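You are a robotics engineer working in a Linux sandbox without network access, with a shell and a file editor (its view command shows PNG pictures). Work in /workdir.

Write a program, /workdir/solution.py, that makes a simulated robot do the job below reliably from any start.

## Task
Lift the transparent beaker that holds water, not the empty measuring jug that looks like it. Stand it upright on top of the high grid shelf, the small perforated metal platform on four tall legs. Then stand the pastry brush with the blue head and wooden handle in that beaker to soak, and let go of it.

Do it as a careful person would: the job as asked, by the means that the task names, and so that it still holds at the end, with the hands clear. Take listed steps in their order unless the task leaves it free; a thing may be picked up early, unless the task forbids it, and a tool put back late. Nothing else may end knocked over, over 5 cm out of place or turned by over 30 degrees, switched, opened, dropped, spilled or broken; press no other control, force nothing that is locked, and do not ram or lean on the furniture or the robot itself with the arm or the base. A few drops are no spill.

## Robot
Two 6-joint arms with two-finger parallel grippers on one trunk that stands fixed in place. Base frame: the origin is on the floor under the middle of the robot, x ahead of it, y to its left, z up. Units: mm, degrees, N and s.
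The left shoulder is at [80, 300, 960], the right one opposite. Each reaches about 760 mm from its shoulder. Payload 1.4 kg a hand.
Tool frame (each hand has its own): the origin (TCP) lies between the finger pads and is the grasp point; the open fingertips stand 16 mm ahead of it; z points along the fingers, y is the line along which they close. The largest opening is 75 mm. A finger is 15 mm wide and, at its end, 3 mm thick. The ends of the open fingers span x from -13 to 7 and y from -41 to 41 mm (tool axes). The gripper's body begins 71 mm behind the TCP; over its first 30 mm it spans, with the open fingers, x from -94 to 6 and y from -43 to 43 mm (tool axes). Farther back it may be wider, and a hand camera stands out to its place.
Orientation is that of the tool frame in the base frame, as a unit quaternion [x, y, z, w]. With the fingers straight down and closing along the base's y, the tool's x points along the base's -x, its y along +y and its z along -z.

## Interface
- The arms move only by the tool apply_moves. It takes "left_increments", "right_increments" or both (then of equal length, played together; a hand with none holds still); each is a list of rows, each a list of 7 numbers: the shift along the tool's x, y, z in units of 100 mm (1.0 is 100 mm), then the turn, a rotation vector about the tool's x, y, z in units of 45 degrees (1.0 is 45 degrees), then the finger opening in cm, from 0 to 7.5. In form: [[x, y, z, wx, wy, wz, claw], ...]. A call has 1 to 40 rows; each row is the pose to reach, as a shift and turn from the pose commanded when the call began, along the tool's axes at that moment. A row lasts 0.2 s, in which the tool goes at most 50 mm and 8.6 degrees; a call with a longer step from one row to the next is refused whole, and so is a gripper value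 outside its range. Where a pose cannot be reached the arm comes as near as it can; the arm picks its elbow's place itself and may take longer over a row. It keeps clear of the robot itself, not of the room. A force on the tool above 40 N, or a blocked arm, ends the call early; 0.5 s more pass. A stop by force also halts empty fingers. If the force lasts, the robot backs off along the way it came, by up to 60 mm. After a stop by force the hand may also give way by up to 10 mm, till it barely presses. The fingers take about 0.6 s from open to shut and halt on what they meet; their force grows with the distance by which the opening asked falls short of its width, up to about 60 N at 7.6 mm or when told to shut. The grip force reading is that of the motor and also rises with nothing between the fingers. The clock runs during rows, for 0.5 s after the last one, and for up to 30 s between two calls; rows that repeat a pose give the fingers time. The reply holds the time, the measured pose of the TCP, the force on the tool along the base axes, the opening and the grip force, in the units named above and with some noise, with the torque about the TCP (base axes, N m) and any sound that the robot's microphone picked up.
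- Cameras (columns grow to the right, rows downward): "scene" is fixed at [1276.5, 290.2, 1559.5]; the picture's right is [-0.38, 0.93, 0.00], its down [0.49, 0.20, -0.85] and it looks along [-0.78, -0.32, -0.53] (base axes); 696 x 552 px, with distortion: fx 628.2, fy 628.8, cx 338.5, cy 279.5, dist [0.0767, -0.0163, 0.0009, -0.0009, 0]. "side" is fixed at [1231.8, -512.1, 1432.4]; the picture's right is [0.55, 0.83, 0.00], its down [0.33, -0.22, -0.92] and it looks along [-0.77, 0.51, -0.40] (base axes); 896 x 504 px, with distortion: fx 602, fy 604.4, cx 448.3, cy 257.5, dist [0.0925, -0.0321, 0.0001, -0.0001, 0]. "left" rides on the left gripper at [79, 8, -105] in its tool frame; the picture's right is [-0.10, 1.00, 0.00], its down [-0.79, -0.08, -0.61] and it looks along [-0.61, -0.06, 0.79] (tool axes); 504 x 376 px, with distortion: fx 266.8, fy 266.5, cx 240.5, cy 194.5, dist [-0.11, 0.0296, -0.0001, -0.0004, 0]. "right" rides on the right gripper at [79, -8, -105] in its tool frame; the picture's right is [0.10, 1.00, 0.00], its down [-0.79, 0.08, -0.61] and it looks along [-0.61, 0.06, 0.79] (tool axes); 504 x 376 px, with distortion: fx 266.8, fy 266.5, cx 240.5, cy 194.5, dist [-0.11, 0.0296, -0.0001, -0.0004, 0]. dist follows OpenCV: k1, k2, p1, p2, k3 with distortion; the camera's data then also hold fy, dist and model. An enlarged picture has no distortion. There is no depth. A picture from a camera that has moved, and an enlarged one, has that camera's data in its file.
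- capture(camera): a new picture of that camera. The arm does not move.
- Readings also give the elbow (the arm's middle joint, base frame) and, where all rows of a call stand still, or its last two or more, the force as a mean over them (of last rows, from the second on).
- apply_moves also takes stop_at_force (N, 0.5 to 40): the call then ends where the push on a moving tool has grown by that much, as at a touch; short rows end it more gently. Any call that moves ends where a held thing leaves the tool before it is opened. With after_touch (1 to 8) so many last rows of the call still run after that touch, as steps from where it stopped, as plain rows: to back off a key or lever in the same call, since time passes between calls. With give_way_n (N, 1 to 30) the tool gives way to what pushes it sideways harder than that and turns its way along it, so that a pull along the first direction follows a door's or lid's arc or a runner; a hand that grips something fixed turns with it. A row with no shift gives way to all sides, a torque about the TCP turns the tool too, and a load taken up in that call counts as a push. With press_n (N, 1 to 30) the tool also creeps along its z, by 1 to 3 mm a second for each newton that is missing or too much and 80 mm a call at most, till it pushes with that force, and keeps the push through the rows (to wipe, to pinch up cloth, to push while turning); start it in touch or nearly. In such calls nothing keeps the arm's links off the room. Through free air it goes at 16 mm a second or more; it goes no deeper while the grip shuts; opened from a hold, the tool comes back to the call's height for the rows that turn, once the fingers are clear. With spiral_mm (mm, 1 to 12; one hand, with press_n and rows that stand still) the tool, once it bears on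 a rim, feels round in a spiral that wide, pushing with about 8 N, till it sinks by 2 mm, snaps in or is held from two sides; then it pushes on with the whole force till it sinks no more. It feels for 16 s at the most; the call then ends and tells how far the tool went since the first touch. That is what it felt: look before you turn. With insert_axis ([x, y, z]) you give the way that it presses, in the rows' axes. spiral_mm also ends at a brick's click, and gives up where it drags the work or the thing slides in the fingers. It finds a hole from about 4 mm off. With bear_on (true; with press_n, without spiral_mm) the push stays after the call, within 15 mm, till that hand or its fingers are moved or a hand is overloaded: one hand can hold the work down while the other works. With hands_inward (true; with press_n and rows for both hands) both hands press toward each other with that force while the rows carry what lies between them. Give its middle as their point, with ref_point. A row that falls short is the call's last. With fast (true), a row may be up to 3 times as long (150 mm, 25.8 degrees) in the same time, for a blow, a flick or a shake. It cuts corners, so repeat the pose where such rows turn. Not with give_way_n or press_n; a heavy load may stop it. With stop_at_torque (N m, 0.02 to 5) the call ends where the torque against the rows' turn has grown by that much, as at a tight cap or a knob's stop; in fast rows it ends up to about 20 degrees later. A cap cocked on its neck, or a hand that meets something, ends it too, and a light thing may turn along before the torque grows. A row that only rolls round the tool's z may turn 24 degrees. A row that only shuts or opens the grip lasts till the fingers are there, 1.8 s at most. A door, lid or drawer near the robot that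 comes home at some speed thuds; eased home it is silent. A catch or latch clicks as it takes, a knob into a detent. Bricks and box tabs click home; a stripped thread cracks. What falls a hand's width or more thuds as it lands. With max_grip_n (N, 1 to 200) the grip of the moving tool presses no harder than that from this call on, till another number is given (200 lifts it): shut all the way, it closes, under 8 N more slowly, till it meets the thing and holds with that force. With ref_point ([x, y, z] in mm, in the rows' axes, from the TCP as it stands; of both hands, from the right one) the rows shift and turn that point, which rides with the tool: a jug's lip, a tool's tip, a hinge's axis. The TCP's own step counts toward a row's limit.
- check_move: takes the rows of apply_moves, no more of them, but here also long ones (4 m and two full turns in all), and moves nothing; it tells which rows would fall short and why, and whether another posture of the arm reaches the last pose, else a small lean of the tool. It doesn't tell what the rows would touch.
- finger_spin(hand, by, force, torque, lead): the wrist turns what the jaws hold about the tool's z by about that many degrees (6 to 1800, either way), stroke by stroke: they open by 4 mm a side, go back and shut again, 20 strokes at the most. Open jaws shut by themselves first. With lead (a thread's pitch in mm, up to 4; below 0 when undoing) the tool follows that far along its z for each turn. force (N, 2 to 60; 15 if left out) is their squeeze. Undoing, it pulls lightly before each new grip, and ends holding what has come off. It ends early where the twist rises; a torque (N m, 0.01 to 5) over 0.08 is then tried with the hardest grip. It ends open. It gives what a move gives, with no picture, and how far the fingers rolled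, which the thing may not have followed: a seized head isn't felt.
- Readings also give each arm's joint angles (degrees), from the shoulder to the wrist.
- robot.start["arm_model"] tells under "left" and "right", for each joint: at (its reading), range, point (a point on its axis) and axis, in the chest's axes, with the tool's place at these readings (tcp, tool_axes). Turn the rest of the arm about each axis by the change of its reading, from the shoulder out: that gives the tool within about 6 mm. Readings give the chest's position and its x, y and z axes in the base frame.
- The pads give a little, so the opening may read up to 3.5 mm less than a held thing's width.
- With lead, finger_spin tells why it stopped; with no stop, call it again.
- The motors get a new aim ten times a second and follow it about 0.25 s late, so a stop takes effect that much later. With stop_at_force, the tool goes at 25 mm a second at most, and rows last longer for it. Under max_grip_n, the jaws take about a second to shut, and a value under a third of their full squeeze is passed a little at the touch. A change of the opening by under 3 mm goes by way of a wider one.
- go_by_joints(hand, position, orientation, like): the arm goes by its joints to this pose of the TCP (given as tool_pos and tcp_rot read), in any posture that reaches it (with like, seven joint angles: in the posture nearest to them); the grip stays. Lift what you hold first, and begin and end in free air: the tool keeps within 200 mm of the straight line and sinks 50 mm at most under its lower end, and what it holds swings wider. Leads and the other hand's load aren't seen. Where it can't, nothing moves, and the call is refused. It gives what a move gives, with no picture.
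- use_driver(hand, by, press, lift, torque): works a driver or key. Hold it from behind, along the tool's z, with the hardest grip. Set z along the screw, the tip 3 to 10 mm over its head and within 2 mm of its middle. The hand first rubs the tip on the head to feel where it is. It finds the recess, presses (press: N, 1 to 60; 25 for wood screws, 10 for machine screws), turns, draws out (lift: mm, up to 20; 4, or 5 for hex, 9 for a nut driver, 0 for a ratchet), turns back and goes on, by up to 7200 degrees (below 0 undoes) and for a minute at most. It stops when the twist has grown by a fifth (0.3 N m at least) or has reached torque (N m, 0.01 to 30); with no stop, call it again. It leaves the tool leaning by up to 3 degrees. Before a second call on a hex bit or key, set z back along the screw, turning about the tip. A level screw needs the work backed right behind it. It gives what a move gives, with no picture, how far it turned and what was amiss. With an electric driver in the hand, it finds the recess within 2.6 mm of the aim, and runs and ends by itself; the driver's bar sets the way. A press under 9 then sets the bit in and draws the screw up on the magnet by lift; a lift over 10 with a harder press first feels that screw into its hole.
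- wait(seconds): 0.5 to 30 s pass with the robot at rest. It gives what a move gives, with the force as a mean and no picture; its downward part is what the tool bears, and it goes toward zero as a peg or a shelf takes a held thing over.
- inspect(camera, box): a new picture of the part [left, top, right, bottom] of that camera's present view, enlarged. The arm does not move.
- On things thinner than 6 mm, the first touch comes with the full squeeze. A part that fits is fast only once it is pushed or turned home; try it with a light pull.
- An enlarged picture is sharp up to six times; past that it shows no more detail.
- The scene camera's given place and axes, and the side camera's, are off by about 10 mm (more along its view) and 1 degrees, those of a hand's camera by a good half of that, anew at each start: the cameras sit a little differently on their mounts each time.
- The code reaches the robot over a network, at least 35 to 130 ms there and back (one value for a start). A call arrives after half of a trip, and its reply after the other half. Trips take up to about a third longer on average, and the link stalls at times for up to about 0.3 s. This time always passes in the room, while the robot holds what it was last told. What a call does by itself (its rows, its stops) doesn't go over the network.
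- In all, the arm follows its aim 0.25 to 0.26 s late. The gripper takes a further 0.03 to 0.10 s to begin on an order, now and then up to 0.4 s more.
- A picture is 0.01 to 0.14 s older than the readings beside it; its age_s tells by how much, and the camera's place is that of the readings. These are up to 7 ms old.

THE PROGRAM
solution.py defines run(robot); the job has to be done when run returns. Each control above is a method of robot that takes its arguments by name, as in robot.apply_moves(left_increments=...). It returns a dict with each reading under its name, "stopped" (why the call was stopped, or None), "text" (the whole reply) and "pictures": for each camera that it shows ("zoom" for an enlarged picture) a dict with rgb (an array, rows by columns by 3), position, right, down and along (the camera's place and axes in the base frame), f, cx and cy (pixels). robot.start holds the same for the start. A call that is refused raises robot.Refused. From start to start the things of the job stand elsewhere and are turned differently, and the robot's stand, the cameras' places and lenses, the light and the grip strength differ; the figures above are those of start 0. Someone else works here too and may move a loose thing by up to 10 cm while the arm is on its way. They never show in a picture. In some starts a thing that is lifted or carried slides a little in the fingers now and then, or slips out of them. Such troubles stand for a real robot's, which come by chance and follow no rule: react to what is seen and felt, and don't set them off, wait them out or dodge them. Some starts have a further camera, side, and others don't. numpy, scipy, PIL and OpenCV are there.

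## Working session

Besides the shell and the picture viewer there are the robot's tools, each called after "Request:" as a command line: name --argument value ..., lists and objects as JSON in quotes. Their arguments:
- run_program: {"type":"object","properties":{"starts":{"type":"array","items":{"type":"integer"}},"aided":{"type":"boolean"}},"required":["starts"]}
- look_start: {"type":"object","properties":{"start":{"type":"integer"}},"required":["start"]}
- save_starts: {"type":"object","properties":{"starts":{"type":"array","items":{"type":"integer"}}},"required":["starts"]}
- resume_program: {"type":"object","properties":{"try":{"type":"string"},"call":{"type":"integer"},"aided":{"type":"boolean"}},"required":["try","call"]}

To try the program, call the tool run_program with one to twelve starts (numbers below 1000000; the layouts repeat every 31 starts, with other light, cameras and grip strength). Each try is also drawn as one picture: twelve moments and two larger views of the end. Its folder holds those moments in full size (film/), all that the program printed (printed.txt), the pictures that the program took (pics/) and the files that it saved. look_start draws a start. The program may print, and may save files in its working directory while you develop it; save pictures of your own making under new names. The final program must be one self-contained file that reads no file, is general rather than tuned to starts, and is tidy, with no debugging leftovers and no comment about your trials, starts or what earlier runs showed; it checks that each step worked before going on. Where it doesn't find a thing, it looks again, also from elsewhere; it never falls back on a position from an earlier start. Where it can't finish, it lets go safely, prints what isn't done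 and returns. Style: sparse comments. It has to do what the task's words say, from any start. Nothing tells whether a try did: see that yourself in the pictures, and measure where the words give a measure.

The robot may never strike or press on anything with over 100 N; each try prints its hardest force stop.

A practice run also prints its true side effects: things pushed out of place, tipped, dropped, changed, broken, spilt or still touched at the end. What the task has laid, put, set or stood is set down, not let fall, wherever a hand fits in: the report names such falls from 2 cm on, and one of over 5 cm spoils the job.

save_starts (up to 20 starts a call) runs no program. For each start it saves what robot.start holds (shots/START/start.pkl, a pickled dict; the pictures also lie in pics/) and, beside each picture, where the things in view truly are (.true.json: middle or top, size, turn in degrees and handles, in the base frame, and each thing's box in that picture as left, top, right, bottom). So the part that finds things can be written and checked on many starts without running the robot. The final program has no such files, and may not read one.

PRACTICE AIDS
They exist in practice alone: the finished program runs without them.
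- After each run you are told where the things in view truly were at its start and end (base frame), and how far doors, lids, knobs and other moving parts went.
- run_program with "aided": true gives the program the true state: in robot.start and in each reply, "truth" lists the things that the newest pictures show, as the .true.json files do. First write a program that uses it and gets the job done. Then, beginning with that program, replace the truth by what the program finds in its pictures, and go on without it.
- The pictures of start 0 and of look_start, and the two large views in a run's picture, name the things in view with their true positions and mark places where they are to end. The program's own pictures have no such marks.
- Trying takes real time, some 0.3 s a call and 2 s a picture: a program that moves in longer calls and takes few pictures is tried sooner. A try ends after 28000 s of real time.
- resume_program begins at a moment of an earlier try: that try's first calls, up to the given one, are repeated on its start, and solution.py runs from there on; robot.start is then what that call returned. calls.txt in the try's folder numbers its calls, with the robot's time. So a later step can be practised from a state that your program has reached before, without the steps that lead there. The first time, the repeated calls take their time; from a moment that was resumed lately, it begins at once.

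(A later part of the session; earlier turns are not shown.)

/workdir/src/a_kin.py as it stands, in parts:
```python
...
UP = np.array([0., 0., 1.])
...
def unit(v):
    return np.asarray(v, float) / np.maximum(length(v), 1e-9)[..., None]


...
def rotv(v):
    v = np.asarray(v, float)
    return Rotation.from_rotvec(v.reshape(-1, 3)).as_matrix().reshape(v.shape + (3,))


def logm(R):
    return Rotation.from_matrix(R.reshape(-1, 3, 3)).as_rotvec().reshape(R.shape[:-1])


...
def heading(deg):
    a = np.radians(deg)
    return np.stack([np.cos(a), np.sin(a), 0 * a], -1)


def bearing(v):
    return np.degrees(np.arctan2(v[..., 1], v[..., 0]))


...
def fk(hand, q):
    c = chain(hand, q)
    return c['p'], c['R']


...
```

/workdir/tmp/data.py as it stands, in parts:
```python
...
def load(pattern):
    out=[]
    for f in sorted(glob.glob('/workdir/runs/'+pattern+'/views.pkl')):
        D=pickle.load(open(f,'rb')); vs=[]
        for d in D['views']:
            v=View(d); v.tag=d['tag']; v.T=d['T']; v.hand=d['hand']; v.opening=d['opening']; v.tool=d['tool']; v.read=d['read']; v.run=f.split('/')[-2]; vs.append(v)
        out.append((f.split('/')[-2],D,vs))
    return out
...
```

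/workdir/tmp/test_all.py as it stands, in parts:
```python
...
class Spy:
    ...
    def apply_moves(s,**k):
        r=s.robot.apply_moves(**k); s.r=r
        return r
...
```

Request:
resume_program --try "045_start95" --call 203 --aided true

```text
start 95: the program ran to its end; ended at 408 s after 9 calls; force stops 0; side effects: beaker tipped; spilled 110 ml or g; something was spilt; picture: runs/046_start95/film.png
truly, at the start (base frame, mm): transparent beaker middle [775.0, -71.0, 928.0], turned 91.0 degrees; high grid shelf top [631.0, -252.0, 1041.0], turned 0.0 degrees; pastry brush middle [620.0, 103.0, 866.0], turned -104.0 degrees; beaker top [775.0, -58.0, 877.0], turned 91.0 degrees; measuring cup middle [757.0, 296.0, 877.0], turned 0.0 degrees; wax paper box lid middle [772.0, 520.0, 919.0], turned to 18.6 degrees (shut 0.0, open 130.0); wax paper box middle [769.0, 532.0, 886.0], turned 18.0 degrees; wax paper roll middle [768.0, 534.0, 883.0], turned 18.0 degrees
truly, at the end (base frame, mm): transparent beaker middle [647.0, -35.0, 928.0], turned 91.0 degrees; high grid shelf top [631.0, -252.0, 1041.0], turned 0.0 degrees; pastry brush middle [620.0, 103.0, 866.0], turned -104.0 degrees; beaker top [608.0, -56.0, 901.0], turned 91.0 degrees; measuring cup middle [828.0, 113.0, 882.0], turned 63.0 degrees; measuring cup middle [821.0, 108.0, 875.0], turned 63.0 degrees; screwdriver middle [958.0, 175.0, 928.0], turned 0.0 degrees; measuring cup middle [757.0, 296.0, 877.0], turned 0.0 degrees
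truly, parts that move: wax paper box lid turns from 0 (shut) to 130 (open) degrees: 18.6 at the start, 18.6 to 18.6 on the way, 18.6 at the end
t 403.1 [665.0, -98.4, 976.3] open 17.40 grip 56.2 F [2.0, 1.7, -2.8] M [-0.2, 0.09, 0.04]  | [705.0, -34.0, 963.0] yaw 58.0 tilt 1
t 404.1 [663.6, -94.8, 978.4] open 17.40 grip 56.7 F [3.2, 2.3, -4.4] M [-0.15, 0.12, -0.01]  | [703.0, -31.0, 964.0] yaw 59.0 tilt 2
t 405.4 [664.6, -86.7, 992.5] open 17.40 grip 56.4 F [8.3, 2.9, -3.8] M [-0.15, 0.15, 0.0]  | [701.0, -21.0, 978.0] yaw 62.0 tilt 1
t 406.5 [670.0, -75.7, 1019.6] open 0.30 grip 43.0 F [0.2, -0.2, -3.3] M [-0.11, 0.13, 0.0]  | [650.0, -42.0, 928.0] yaw 95.0 tilt 69
t 407.5 [673.5, -72.6, 1031.4] open 0.30 grip 43.5 F [6.4, 1.9, 2.1] M [0.02, 0.14, 0.07] stopped in row 2 (right hand): the held thing left the tool; the commanded pose is now the measured one | [647.0, -35.0, 928.0] yaw 91.0 tilt 71
time: 407.5
left_tool_pos: [384.3, 300.9, 1136.3]
left_tcp_rot: [-0.024, 0.94, -0.016, 0.341]
left_force: [0.4, -0.5, 0.5]
left_moment: [0.02, -0.03, -0.04]
left_opening: 0.0
left_grasp_force: 43.0
left_joint angles: [-1.3, -7.4, 0.0, 81.0, 66.6, 88.3, 2.1]
left_elbow: [44.3, 301.5, 1223.2]
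right_tool_pos: [673.5, -72.6, 1031.4]
right_tcp_rot: [-0.075, 0.822, 0.06, 0.562]
right_force: [6.4, 1.9, 2.1]
right_moment: [0.02, 0.14, 0.07]
right_opening: 0.3
right_grasp_force: 43.5
right_joint angles: [22.7, 41.8, 0.0, 61.2, 8.6, 100.6, 5.1]
right_elbow: [238.3, -223.0, 1155.3]
right joints allow a turn about the tool's z of: [110.0, -120.0]
chest position: [0.0, -0.2, 960.1]
chest axes: [[1.0, 0.0, 0.0], [0.0, 1.0, 0.0], [0.0, 0.0, 1.0]]
stopped in row 2 (right hand): the held thing left the tool; the commanded pose is now the measured one
```

```bash
cd /workdir && cat > tmp/mk_diag2.py <<'E'
import pickle,sys
sys.path.insert(0,'tmp')
from data import *
run,after,count=sys.argv[1],int(sys.argv[2]),int(sys.argv[3]); deep,high=map(float,sys.argv[4:6])
(name,D,vs),=load(run)
calls=[l.split() for l in open(f'runs/{run}/calls.txt')]
mv=[int(c[0]) for c in calls if c[3]=='apply_moves']
L=[(hand,old.tolist(),aims.tolist()) for n,(hand,old,was,aims,trim) in zip(mv,D['log']) if n>after and hand=='right'][:count]
src=open('src/a_kin.py').read()+'\nL=%r\nDEEP,HIGH=%r,%r\n'%(L,deep,high)+'''
np.set_printoptions(suppress=True,linewidth=220,precision=2)
def show(robot,r,pic=True):
    s='t %.1f %s open %.2f grip %.1f %s'%(r['time'],r['right_tool_pos'],r['right_opening'],r['right_grasp_force'],r['stopped'] or '')
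    if pic:
        T={t['name']:t for t in robot.capture(camera='right').get('truth',[])}
        b=T.get('transparent beaker')
        if b: s+=' | %s yaw %s tilt %s'%(np.array(b['centre'])-r['right_tool_pos'],b['yaw'],b['tilt'])
    print(s,flush=True)
def run(robot):
    show(robot,robot.start)
    p,R=fk('right',np.array(L[0][1])); d=R.T@(DEEP*unit(R[:,2]*[1,1,0])+HIGH*UP)/100
    show(robot,robot.apply_moves(right_increments=[[*(d*k/4),0,0,0,3.4] for k in (1,2,3,4,4,4)]))
    for hand,old,aims in L:
        (p0,R0),(p,R)=fk(hand,np.array(old)),fk(hand,np.array(aims))
        r=robot.apply_moves(right_increments=np.c_[(p-p0)@R0/100,logm(R0.T@R)/(np.pi/4),np.zeros(len(p))].tolist(),max_grip_n=200)
        show(robot,r)
        if r['stopped']: return
    for k in range(3):
        d=R[-1].T@[-.1,.1,.35]
        r=robot.apply_moves(right_increments=[[*(d*k/8),0,0,0,0] for k in range(1,9)])
        show(robot,r)
        if r['stopped']: return
'''
open('solution.py','w').write(src)
E
python tmp/mk_diag2.py 045_start95 192 3 10 0
```

```text
(no output)
```

Request:
resume_program --try "045_start95" --call 192 --aided true

```text
start 95: the program ran to its end; ended at 390 s after 9 calls; force stops 0; side effects: beaker tipped; spilled 100 ml or g; something was spilt; picture: runs/047_start95/film.png
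truly, at the start (base frame, mm): transparent beaker middle [775.0, -71.0, 928.0], turned 91.0 degrees; high grid shelf top [631.0, -252.0, 1041.0], turned 0.0 degrees; pastry brush middle [620.0, 103.0, 866.0], turned -104.0 degrees; beaker top [775.0, -58.0, 877.0], turned 91.0 degrees; measuring cup middle [757.0, 296.0, 877.0], turned 0.0 degrees; wax paper box lid middle [772.0, 520.0, 919.0], turned to 18.6 degrees (shut 0.0, open 130.0); wax paper box middle [769.0, 532.0, 886.0], turned 18.0 degrees; wax paper roll middle [768.0, 534.0, 883.0], turned 18.0 degrees
truly, at the end (base frame, mm): transparent beaker middle [629.0, -136.0, 912.0], turned 82.0 degrees; high grid shelf top [631.0, -252.0, 1041.0], turned 0.0 degrees; pastry brush middle [620.0, 103.0, 866.0], turned -104.0 degrees; beaker top [583.0, -112.0, 901.0], turned 82.0 degrees; measuring cup middle [828.0, 113.0, 882.0], turned 63.0 degrees; measuring cup middle [821.0, 108.0, 875.0], turned 63.0 degrees; screwdriver middle [958.0, 175.0, 928.0], turned 0.0 degrees; measuring cup middle [757.0, 296.0, 877.0], turned 0.0 degrees
truly, parts that move: wax paper box lid turns from 0 (shut) to 130 (open) degrees: 18.6 at the start, 18.6 to 18.6 on the way, 18.6 at the end
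t 378.0 [672.7, -94.7, 941.4] open 34.10 grip 0.0  | [ 38.3  63.7 -13.4] yaw 57.0 tilt 0
t 379.8 [680.7, -93.3, 957.0] open 34.20 grip 0.4  | [ 35.3  61.3 -27. ] yaw 61.0 tilt 2
t 382.1 [681.7, -93.2, 958.5] open 17.50 grip 56.1  | [ 40.3  64.2 -26.5] yaw 57.0 tilt 6
t 386.9 [675.2, -96.7, 978.0] open 17.50 grip 56.3  | [ 39.8  64.7 -29. ] yaw 57.0 tilt 7
t 390.1 [681.2, -69.5, 1041.6] open 0.00 grip 42.1 stopped in row 13 (right hand): the held thing left the tool; the commanded pose is now the measured one | [ -52.2  -66.5 -129.6] yaw 82.0 tilt 73
```

```bash
cd /workdir && cat > tmp/dg_head.py <<'E'

np.set_printoptions(suppress=True,linewidth=220,precision=1)
class H:
    def __init__(s,robot,aim,claw):
        s.robot=robot; s.p,s.R=fk('right',np.array(aim)); s.claw=claw; s.r=robot.start; s.show()
    def show(s,tag=''):
        r=s.r; s.at=np.array(r['right_tool_pos']); s.rot=Rotation.from_quat(r['right_tcp_rot']).as_matrix()
        t='%s t %.1f %s hd %.0f pitch %.0f open %.1f grip %.0f %s'%(tag,r['time'],s.at,bearing(s.rot[:,2]),-np.degrees(np.arcsin(s.rot[2,2])),r['right_opening'],r['right_grasp_force'],(r['stopped'] or '')[:70])
        T={t['name']:t for t in s.robot.capture(camera='right').get('truth',[])}
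        s.b=b=T.get('transparent beaker')
        if b: t+=' | %s yaw %s tilt %s'%(np.array(b['centre'])-s.at,b['yaw'],b['tilt'])
        print(t,flush=True)
    def go(s,d=(0,0,0),w=(0,0,0),n=6,hold=0,claw=None,tag='',show=True):
        if claw is not None: s.claw=claw
        d,w=np.array(d,float),np.radians(w); u=np.r_[np.linspace(0,1,n+1)[1:],[1]*hold]; u=u*u*(3-2*u)
        s.r=s.robot.apply_moves(right_increments=[[*(s.R.T@d*k/100),*(s.R.T@w*k/(np.pi/4)),s.claw/10] for k in u],max_grip_n=200)
        s.p,s.R=s.p+d,rotv(w)@s.R
        if show: s.show(tag)
        return s.r['stopped']
E
cat > tmp/dg1.py <<'E'
def run(robot):
    h=H(robot,[22.2,44.6,70.6,.3,-16.6,7.5],34)
    h.go([0,0,-8],claw=34); h.go(claw=0,n=7)
    h.go([0,0,55],[0,-4,0],n=16)
    for k in range(40):
        if h.go([0,0,3],n=1) or h.r['right_opening']<3: return
E
cat src/a_kin.py tmp/dg_head.py tmp/dg1.py > solution.py
```

```text
(no output)
```

Request:
resume_program --try "045_start95" --call 192 --aided true

```text
start 95: the program ran to its end; ended at 420 s after 87 calls; force stops 0; side effects: beaker is still touched; picture: runs/048_start95/film.png
truly, at the start (base frame, mm): transparent beaker middle [775.0, -71.0, 928.0], turned 91.0 degrees; high grid shelf top [631.0, -252.0, 1041.0], turned 0.0 degrees; pastry brush middle [620.0, 103.0, 866.0], turned -104.0 degrees; beaker top [775.0, -58.0, 877.0], turned 91.0 degrees; measuring cup middle [757.0, 296.0, 877.0], turned 0.0 degrees; wax paper box lid middle [772.0, 520.0, 919.0], turned to 18.6 degrees (shut 0.0, open 130.0); wax paper box middle [769.0, 532.0, 886.0], turned 18.0 degrees; wax paper roll middle [768.0, 534.0, 883.0], turned 18.0 degrees
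truly, at the end (base frame, mm): transparent beaker middle [710.0, -33.0, 1070.0], turned 59.0 degrees; high grid shelf top [631.0, -252.0, 1041.0], turned 0.0 degrees; pastry brush middle [620.0, 103.0, 866.0], turned -104.0 degrees; beaker top [711.0, -24.0, 1019.0], turned 59.0 degrees; measuring cup middle [828.0, 113.0, 882.0], turned 63.0 degrees; measuring cup middle [821.0, 108.0, 875.0], turned 63.0 degrees; screwdriver middle [958.0, 175.0, 928.0], turned 0.0 degrees; measuring cup middle [757.0, 296.0, 877.0], turned 0.0 degrees
truly, parts that move: wax paper box lid turns from 0 (shut) to 130 (open) degrees: 18.6 at the start, 18.6 to 18.6 on the way, 18.6 at the end
63.4 -28.8] yaw 59.0 tilt 8
 t 400.4 [ 667.3  -98.8 1007.6] hd 3 pitch 27 open 17.5 grip 56  | [ 37.7  62.8 -28.6] yaw 59.0 tilt 8
 t 401.2 [ 668.3  -98.  1014.5] hd 3 pitch 27 open 17.5 grip 56  | [ 37.7  63.  -27.5] yaw 59.0 tilt 8
 t 402.1 [ 668.5  -97.9 1019.5] hd 3 pitch 26 open 17.5 grip 56  | [ 38.5  62.9 -27.5] yaw 59.0 tilt 8
 t 402.9 [ 668.2  -98.2 1022.9] hd 3 pitch 26 open 17.5 grip 56  | [ 38.8  63.2 -27.9] yaw 59.0 tilt 8
 t 403.8 [ 667.9  -98.4 1026. ] hd 3 pitch 26 open 17.5 grip 56  | [ 39.1  63.4 -27. ] yaw 59.0 tilt 8
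 t 404.6 [ 668.4  -97.7 1031.7] hd 3 pitch 26 open 17.5 grip 56  | [ 38.6  62.7 -27.7] yaw 59.0 tilt 7
 t 405.5 [ 668.2  -98.4 1035.7] hd 3 pitch 26 open 17.5 grip 55  | [ 38.8  63.4 -26.7] yaw 59.0 tilt 7
 t 406.3 [ 668.2  -98.  1041.5] hd 3 pitch 26 open 17.5 grip 56  | [ 38.8  63.  -26.5] yaw 59.0 tilt 7
 t 407.2 [ 668.4  -98.2 1047.6] hd 3 pitch 25 open 17.5 grip 56  | [ 38.6  63.2 -26.6] yaw 59.0 tilt 7
 t 408.0 [ 667.9  -97.9 1051.8] hd 3 pitch 25 open 17.5 grip 55  | [ 39.1  63.9 -25.8] yaw 59.0 tilt 7
 t 408.9 [ 667.7  -97.8 1055.7] hd 3 pitch 25 open 17.5 grip 56  | [ 39.3  63.8 -26.7] yaw 59.0 tilt 7
 t 409.7 [ 667.4  -98.1 1059.9] hd 3 pitch 25 open 17.5 grip 56  | [ 39.6  64.1 -25.9] yaw 59.0 tilt 6
 t 410.5 [ 667.4  -97.7 1063.8] hd 3 pitch 25 open 17.5 grip 56  | [ 39.6  63.7 -25.8] yaw 59.0 tilt 6
 t 411.4 [ 667.6  -97.9 1065.4] hd 3 pitch 25 open 17.5 grip 56  | [ 39.4  63.9 -25.4] yaw 59.0 tilt 6
 t 412.3 [ 667.9  -97.8 1068.4] hd 3 pitch 25 open 17.5 grip 56  | [ 39.1  63.8 -25.4] yaw 59.0 tilt 7
 t 413.2 [ 668.3  -97.1 1073. ] hd 3 pitch 25 open 17.5 grip 57  | [ 38.7  63.1 -25. ] yaw 59.0 tilt 6
 t 414.0 [ 668.8  -97.5 1075.5] hd 3 pitch 25 open 17.5 grip 56  | [ 39.2  63.5 -25.5] yaw 59.0 tilt 6
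 t 414.9 [ 669.   -97.3 1077.8] hd 3 pitch 25 open 17.5 grip 57  | [ 39.   64.3 -25.8] yaw 59.0 tilt 6
 t 415.7 [ 669.3  -97.1 1081.3] hd 3 pitch 25 open 17.5 grip 57  | [ 39.7  64.1 -25.3] yaw 59.0 tilt 6
 t 416.6 [ 669.   -97.2 1085. ] hd 3 pitch 25 open 17.5 grip 56  | [ 39.   64.2 -26. ] yaw 59.0 tilt 6
 t 417.4 [ 669.6  -96.8 1087.1] hd 3 pitch 25 open 17.5 grip 56  | [ 39.4  63.8 -25.1] yaw 59.0 tilt 6
 t 418.3 [ 669.2  -96.9 1090.8] hd 3 pitch 25 open 17.5 grip 56  | [ 39.8  63.9 -24.8] yaw 59.0 tilt 6
 t 419.1 [ 669.9  -96.6 1093.5] hd 3 pitch 25 open 17.5 grip 56  | [ 39.1  63.6 -25.5] yaw 59.0 tilt 6
 t 419.9 [ 670.4  -97.6 1096.3] hd 3 pitch 25 open 17.5 grip 56  | [ 39.6  64.6 -26.3] yaw 59.0 tilt 6
```

```bash
cd /workdir && cat > tmp/dg2.py <<'E'
def carry(h):
    h.go(claw=0,n=7,tag='shut')
    h.go([0,0,55],[0,-4,0],n=16,hold=3,tag='raised')
    for k in range(3):
        if h.go([-3,29,41],[0,-1,0],n=12,hold=2,tag='leg') or h.r['right_opening']<3: return
def run(robot):
    h=H(robot,[22.2,44.6,70.6,.3,-16.6,7.5],34)
    h.go([0,0,-20],claw=34)
    # push the handle round the beaker's axis with loose fingers
    for k in range(7):
        yaw=h.b['yaw']
        if yaw<12: break
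        h.go(86*(heading(yaw)-heading(yaw-9)),claw=26,n=6,hold=1,show=k%2==1 or True,tag='turn')
    for k in range(3):
        yaw=h.b['yaw']; handle=np.array(h.b['centre'])-73.5*heading(yaw)
        goal=handle+OFF+DEEP*heading(bearing(h.rot[:,2]))+[0,0,HIGH]
        h.go(goal-h.at,claw=34,n=8,hold=3,tag='place')
    carry(h)
OFF=np.array([-38.3,-63.7,13.4])+73.5*heading(57); DEEP,HIGH=0,0
E
cat src/a_kin.py tmp/dg_head.py tmp/dg2.py > solution.py
```

```text
(no output)
```

Request:
resume_program --try "045_start95" --call 192 --aided true

```text
start 95: the program ran to its end; ended at 419 s after 33 calls; force stops 0; side effects: beaker is still touched; picture: runs/049_start95/film.png
truly, at the start (base frame, mm): transparent beaker middle [775.0, -71.0, 928.0], turned 91.0 degrees; high grid shelf top [631.0, -252.0, 1041.0], turned 0.0 degrees; pastry brush middle [620.0, 103.0, 866.0], turned -104.0 degrees; beaker top [775.0, -58.0, 877.0], turned 91.0 degrees; measuring cup middle [757.0, 296.0, 877.0], turned 0.0 degrees; wax paper box lid middle [772.0, 520.0, 919.0], turned to 18.6 degrees (shut 0.0, open 130.0); wax paper box middle [769.0, 532.0, 886.0], turned 18.0 degrees; wax paper roll middle [768.0, 534.0, 883.0], turned 18.0 degrees
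truly, at the end (base frame, mm): transparent beaker middle [673.0, 57.0, 1013.0], turned 13.0 degrees; high grid shelf top [631.0, -252.0, 1041.0], turned 0.0 degrees; pastry brush middle [620.0, 103.0, 866.0], turned -104.0 degrees; beaker top [661.0, 55.0, 961.0], turned 13.0 degrees; measuring cup middle [828.0, 113.0, 882.0], turned 63.0 degrees; measuring cup middle [821.0, 108.0, 875.0], turned 63.0 degrees; measuring cup middle [757.0, 296.0, 877.0], turned 0.0 degrees; screwdriver middle [958.0, 175.0, 928.0], turned 0.0 degrees
truly, parts that move: wax paper box lid turns from 0 (shut) to 130 (open) degrees: 18.6 at the start, 18.6 to 18.6 on the way, 18.6 at the end
 t 378.0 [672.7 -94.7 941.4] hd 4 pitch 26 open 34.1 grip 0  | [ 38.3  63.7 -13.4] yaw 57.0 tilt 0
 t 379.8 [674.6 -93.5 939.4] hd 4 pitch 24 open 34.1 grip 0  | [ 37.4  61.5 -11.4] yaw 57.0 tilt 0
turn t 381.9 [664.7 -90.4 926.5] hd 4 pitch 26 open 26.1 grip 0  | [46.3 58.4  1.5] yaw 58.0 tilt 0
turn t 383.9 [654.4 -84.  927.3] hd 3 pitch 25 open 26.1 grip 0  | [54.6 54.   0.7] yaw 53.0 tilt 0
turn t 386.0 [645.  -75.  928.3] hd 4 pitch 25 open 26.1 grip 0  | [62.  49.  -0.3] yaw 46.0 tilt 0
turn t 388.0 [636.3 -64.3 928.8] hd 3 pitch 25 open 26.1 grip 0  | [69.7 43.3 -0.8] yaw 40.0 tilt 0
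turn t 390.1 [628.1 -52.6 928.9] hd 4 pitch 25 open 26.1 grip 0  | [76.9 35.6 -0.9] yaw 32.0 tilt 0
turn t 392.1 [622.1 -41.4 929.7] hd 4 pitch 25 open 26.1 grip 0  | [81.9 27.4 -1.7] yaw 25.0 tilt 0
turn t 394.1 [614.6 -27.6 932.2] hd 3 pitch 25 open 26.1 grip 0  | [87.4 17.6 -4.2] yaw 17.0 tilt 0
place t 397.2 [632.4 -28.1 952.3] hd 4 pitch 23 open 33.9 grip 0  | [ 69.6  19.1 -24.3] yaw 17.0 tilt 0
place t 400.0 [634.2 -31.8 944.5] hd 4 pitch 24 open 33.9 grip 0  | [ 67.8  22.8 -16.5] yaw 17.0 tilt 0
place t 402.9 [633.4 -32.3 940.6] hd 4 pitch 24 open 33.9 grip 0  | [ 68.6  23.3 -12.6] yaw 17.0 tilt 0
shut t 405.1 [633.9 -32.1 940.5] hd 4 pitch 24 open 17.7 grip 56  | [ 68.1  24.1 -12.5] yaw 17.0 tilt 0
raised t 409.6 [626.6 -36.8 948.8] hd 4 pitch 25 open 17.7 grip 56  | [ 67.4  22.8 -17.8] yaw 17.0 tilt 3
leg t 413.0 [ 626.8   -9.8 1007.3] hd 4 pitch 22 open 17.4 grip 57  | [ 52.2  13.8 -62.3] yaw 13.0 tilt 25
leg t 416.4 [ 622.    17.8 1042.6] hd 4 pitch 23 open 17.4 grip 56  | [ 52.   14.2 -63.6] yaw 13.0 tilt 26
leg t 418.9 [ 620.7   41.3 1076.9] hd 4 pitch 21 open 17.2 grip 56  | [ 52.3  15.7 -63.9] yaw 13.0 tilt 27
```

```bash
cd /workdir && cat > tmp/dg3.py <<'E'
def carry(h):
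    h.go(claw=0,n=7,tag='shut')
    h.go([0,0,70],[0,-4,0],n=16,hold=3,tag='raised')
    for k in range(3):
        if h.go([-3,29,41],[0,-1,0],n=12,hold=2,tag='leg') or h.r['right_opening']<3: return
    h.robot.capture(camera='side' if 'side' in h.robot.start.get('pictures',{}) else 'scene')
def run(robot):
    h=H(robot,[22.2,44.6,70.6,.3,-16.6,7.5],34)
    h.go([0,0,-20],claw=34,show=False)
    if PITCH: h.go(w=[0,PITCH,0],n=8,show=False)
    for k in range(5):
        yaw=h.b['yaw']; left=yaw-(TURN+4)
        if abs(left)<3: break
        step=np.clip(left*1.1+3*np.sign(left),-20,20)
        h.go(86*(heading(yaw)-heading(yaw-step)),claw=24,n=8,hold=1,tag='turn')
    for k in range(3):
        yaw=h.b['yaw']; handle=np.array(h.b['centre'])-73.5*heading(yaw)
        goal=handle+OFF+DEEP*heading(bearing(h.rot[:,2]))+[0,0,HIGH]
        h.go((goal-h.at)*[1,1,.8],claw=30,n=8,hold=3,tag='place')
    carry(h)
OFF=np.array([-38.3,-63.7,13.4])+73.5*heading(57)
E
cat > tmp/dgset.sh <<'E'
#!/bin/bash
cd /workdir; cat src/a_kin.py tmp/dg_head.py tmp/dg3.py > solution.py; echo "TURN,DEEP,HIGH,PITCH=$1,$2,$3,${4:-0}" >> solution.py
E
chmod +x tmp/dgset.sh; tmp/dgset.sh 36 0 0; tail -2 solution.py
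```

```text
OFF=np.array([-38.3,-63.7,13.4])+73.5*heading(57)
TURN,DEEP,HIGH,PITCH=36,0,0,0
```

Request:
resume_program --try "045_start95" --call 192 --aided true

```text
start 95: the program ran to its end; ended at 410 s after 23 calls; force stops 0; side effects: beaker is still touched; picture: runs/050_start95/film.png
truly, at the start (base frame, mm): transparent beaker middle [775.0, -71.0, 928.0], turned 91.0 degrees; high grid shelf top [631.0, -252.0, 1041.0], turned 0.0 degrees; pastry brush middle [620.0, 103.0, 866.0], turned -104.0 degrees; beaker top [775.0, -58.0, 877.0], turned 91.0 degrees; measuring cup middle [757.0, 296.0, 877.0], turned 0.0 degrees; wax paper box lid middle [772.0, 520.0, 919.0], turned to 18.6 degrees (shut 0.0, open 130.0); wax paper box middle [769.0, 532.0, 886.0], turned 18.0 degrees; wax paper roll middle [768.0, 534.0, 883.0], turned 18.0 degrees
truly, at the end (base frame, mm): transparent beaker middle [710.0, 33.0, 1053.0], turned 26.0 degrees; high grid shelf top [631.0, -252.0, 1041.0], turned 0.0 degrees; pastry brush middle [620.0, 103.0, 866.0], turned -104.0 degrees; beaker top [722.0, 36.0, 1001.0], turned 26.0 degrees; measuring cup middle [828.0, 113.0, 882.0], turned 63.0 degrees; measuring cup middle [821.0, 108.0, 875.0], turned 63.0 degrees; screwdriver middle [958.0, 175.0, 928.0], turned 0.0 degrees; measuring cup middle [757.0, 296.0, 877.0], turned 0.0 degrees
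truly, parts that move: wax paper box lid turns from 0 (shut) to 130 (open) degrees: 18.6 at the start, 18.6 to 18.6 on the way, 18.6 at the end
 t 378.0 [672.7 -94.7 941.4] hd 4 pitch 26 open 34.1 grip 0  | [ 38.3  63.7 -13.4] yaw 57.0 tilt 0
turn t 382.2 [653.9 -79.7 928.8] hd 3 pitch 25 open 24.2 grip 1  | [57.1 52.7 -0.8] yaw 49.0 tilt 0
turn t 384.6 [641.4 -65.2 928.7] hd 3 pitch 25 open 24.2 grip 0  | [67.6 44.2 -0.7] yaw 40.0 tilt 0
place t 388.1 [649.  -64.6 946.7] hd 3 pitch 24 open 30.1 grip 1  | [ 60.   44.6 -18.7] yaw 39.0 tilt 0
place t 390.9 [653.9 -67.3 946.9] hd 4 pitch 24 open 30.1 grip 0  | [ 55.1  47.3 -18.9] yaw 40.0 tilt 0
place t 393.8 [656.1 -69.  945.6] hd 4 pitch 24 open 30.1 grip 0  | [ 52.9  49.  -17.6] yaw 40.0 tilt 0
shut t 396.0 [657.3 -66.7 946.6] hd 5 pitch 24 open 19.7 grip 56  | [ 62.7  38.7 -17.6] yaw 27.0 tilt 2
raised t 400.5 [647.  -74.4 960.9] hd 3 pitch 27 open 19.4 grip 56  | [ 62.   34.4 -26.9] yaw 26.0 tilt 5
leg t 403.9 [ 646.1  -46.7 1021.5] hd 4 pitch 24 open 19.4 grip 56  | [ 63.9  33.7 -22.5] yaw 26.0 tilt 3
leg t 407.4 [ 645.4  -17.7 1063.2] hd 3 pitch 23 open 19.4 grip 56  | [ 64.6  34.7 -22.2] yaw 26.0 tilt 3
leg t 409.4 [ 645.2   -2.6 1075.5] hd 4 pitch 23 open 19.3 grip 56  | [ 64.8  35.6 -22.5] yaw 26.0 tilt 3
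```

```bash
cd /workdir && python - <<'E'
s=open('tmp/dg3.py').read()
s=s.replace("    for k in range(5):\n","    if TURN>45: h.go(86*(heading(57)-heading(40)),claw=24,n=8,hold=1,tag='turn')\n    for k in range(5):\n")
s=s.replace("    h.robot.capture(camera='side' if 'side' in h.robot.start.get('pictures',{}) else 'scene')\n","")
open('tmp/dg3.py','w').write(s)
E
tmp/dgset.sh 55 0 0
```

```text
(no output)
```

Request:
resume_program --try "045_start95" --call 192 --aided true

```text
start 95: the program ran to its end; ended at 412 s after 24 calls; force stops 0; side effects: beaker is still touched; picture: runs/051_start95/film.png
truly, at the start (base frame, mm): transparent beaker middle [775.0, -71.0, 928.0], turned 91.0 degrees; high grid shelf top [631.0, -252.0, 1041.0], turned 0.0 degrees; pastry brush middle [620.0, 103.0, 866.0], turned -104.0 degrees; beaker top [775.0, -58.0, 877.0], turned 91.0 degrees; measuring cup middle [757.0, 296.0, 877.0], turned 0.0 degrees; wax paper box lid middle [772.0, 520.0, 919.0], turned to 18.6 degrees (shut 0.0, open 130.0); wax paper box middle [769.0, 532.0, 886.0], turned 18.0 degrees; wax paper roll middle [768.0, 534.0, 883.0], turned 18.0 degrees
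truly, at the end (base frame, mm): transparent beaker middle [710.0, 28.0, 1056.0], turned 60.0 degrees; high grid shelf top [631.0, -252.0, 1041.0], turned 0.0 degrees; pastry brush middle [620.0, 103.0, 866.0], turned -104.0 degrees; beaker top [717.0, 36.0, 1005.0], turned 60.0 degrees; measuring cup middle [828.0, 113.0, 882.0], turned 63.0 degrees; measuring cup middle [821.0, 108.0, 875.0], turned 63.0 degrees; screwdriver middle [958.0, 175.0, 928.0], turned 0.0 degrees; measuring cup middle [757.0, 296.0, 877.0], turned 0.0 degrees
truly, parts that move: wax paper box lid turns from 0 (shut) to 130 (open) degrees: 18.6 at the start, 18.6 to 18.6 on the way, 18.6 at the end
 t 378.0 [672.7 -94.7 941.4] hd 4 pitch 26 open 34.1 grip 0  | [ 38.3  63.7 -13.4] yaw 57.0 tilt 0
turn t 382.2 [656.1 -83.6 927.9] hd 3 pitch 25 open 24.2 grip 1  | [53.9 54.6  0.1] yaw 52.0 tilt 0
turn t 384.6 [666.  -86.4 939.6] hd 4 pitch 24 open 24.2 grip 0  | [ 45.   58.4 -11.6] yaw 52.0 tilt 0
turn t 387.1 [679.9 -93.6 940.8] hd 4 pitch 24 open 24.2 grip 0  | [ 37.1  63.6 -12.8] yaw 59.0 tilt 0
place t 390.5 [680.7 -94.5 940.9] hd 4 pitch 24 open 30.1 grip 0  | [ 36.3  64.5 -12.9] yaw 59.0 tilt 0
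place t 393.4 [681.1 -95.  941.4] hd 4 pitch 24 open 30.1 grip 0  | [ 35.9  65.  -13.4] yaw 59.0 tilt 0
place t 396.2 [681.1 -95.1 941.4] hd 4 pitch 24 open 30.1 grip 0  | [ 35.9  65.1 -13.4] yaw 59.0 tilt 0
shut t 398.5 [681.1 -95.6 941.2] hd 4 pitch 24 open 17.2 grip 56  | [ 37.9  66.6 -13.2] yaw 59.0 tilt 1
raised t 402.9 [ 673.  -100.4  957.9] hd 3 pitch 27 open 17.2 grip 56  | [ 37.   65.4 -20.9] yaw 60.0 tilt 5
leg t 406.4 [ 671.9  -74.4 1021.1] hd 3 pitch 24 open 17.2 grip 56  | [ 39.1  63.4 -18.1] yaw 60.0 tilt 3
leg t 409.8 [ 671.6  -44.6 1063.7] hd 4 pitch 23 open 17.2 grip 56  | [ 39.4  64.6 -17.7] yaw 60.0 tilt 4
leg t 411.4 [ 669.9  -37.1 1073.2] hd 3 pitch 23 open 17.2 grip 56  | [ 40.1  65.1 -17.2] yaw 60.0 tilt 4
```

```bash
cd /workdir && cat > tmp/dg4.py <<'E'
def run(robot):
    h=H(robot,[22.2,44.6,70.6,.3,-16.6,7.5],34)
    h.go([0,0,-14],claw=34,show=False)
    h.go(claw=0,n=7,tag='shut')
    h.go([0,0,70],[0,-4,0],n=16,hold=3,tag='raised')
    for k in range(3):
        if h.go([-3,29,41],[0,-1,0],n=12,hold=2,tag='leg') or h.r['right_opening']<3: return
E
cat src/a_kin.py tmp/dg_head.py tmp/dg4.py > solution.py
```

```text
(no output)
```

Request:
resume_program --try "045_start95" --call 192 --aided true

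```text
start 95: the program ran to its end; ended at 390 s after 8 calls; force stops 0; side effects: beaker tipped; spilled 147 ml or g; something was spilt; picture: runs/052_start95/film.png
truly, at the start (base frame, mm): transparent beaker middle [775.0, -71.0, 928.0], turned 91.0 degrees; high grid shelf top [631.0, -252.0, 1041.0], turned 0.0 degrees; pastry brush middle [620.0, 103.0, 866.0], turned -104.0 degrees; beaker top [775.0, -58.0, 877.0], turned 91.0 degrees; measuring cup middle [757.0, 296.0, 877.0], turned 0.0 degrees; wax paper box lid middle [772.0, 520.0, 919.0], turned to 18.6 degrees (shut 0.0, open 130.0); wax paper box middle [769.0, 532.0, 886.0], turned 18.0 degrees; wax paper roll middle [768.0, 534.0, 883.0], turned 18.0 degrees
truly, at the end (base frame, mm): transparent beaker middle [748.0, -106.0, 914.0], turned 94.0 degrees; high grid shelf top [631.0, -252.0, 1041.0], turned 0.0 degrees; pastry brush middle [620.0, 103.0, 866.0], turned -104.0 degrees; beaker top [697.0, -95.0, 915.0], turned 94.0 degrees; measuring cup middle [828.0, 113.0, 882.0], turned 63.0 degrees; measuring cup middle [821.0, 109.0, 875.0], turned 63.0 degrees; screwdriver middle [958.0, 175.0, 928.0], turned 0.0 degrees; measuring cup middle [757.0, 296.0, 877.0], turned 0.0 degrees
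truly, parts that move: wax paper box lid turns from 0 (shut) to 130 (open) degrees: 18.6 at the start, 18.6 to 18.6 on the way, 18.6 at the end
 t 378.0 [672.7 -94.7 941.4] hd 4 pitch 26 open 34.1 grip 0  | [ 38.3  63.7 -13.4] yaw 57.0 tilt 0
shut t 382.0 [674.  -94.3 940. ] hd 4 pitch 25 open 17.3 grip 56  | [ 39.   64.3 -11. ] yaw 58.0 tilt 1
raised t 386.4 [ 664.8 -100.3  969.6] hd 3 pitch 27 open 17.5 grip 56  | [ 33.2  62.3 -31.6] yaw 60.0 tilt 13
leg t 389.7 [ 672.1  -68.9 1051.8] hd 4 pitch 20 open 0.1 grip 42 stopped in row 14 (right hand): the held thing left the tool; the comm | [  75.9  -37.1 -137.8] yaw 94.0 tilt 83
```

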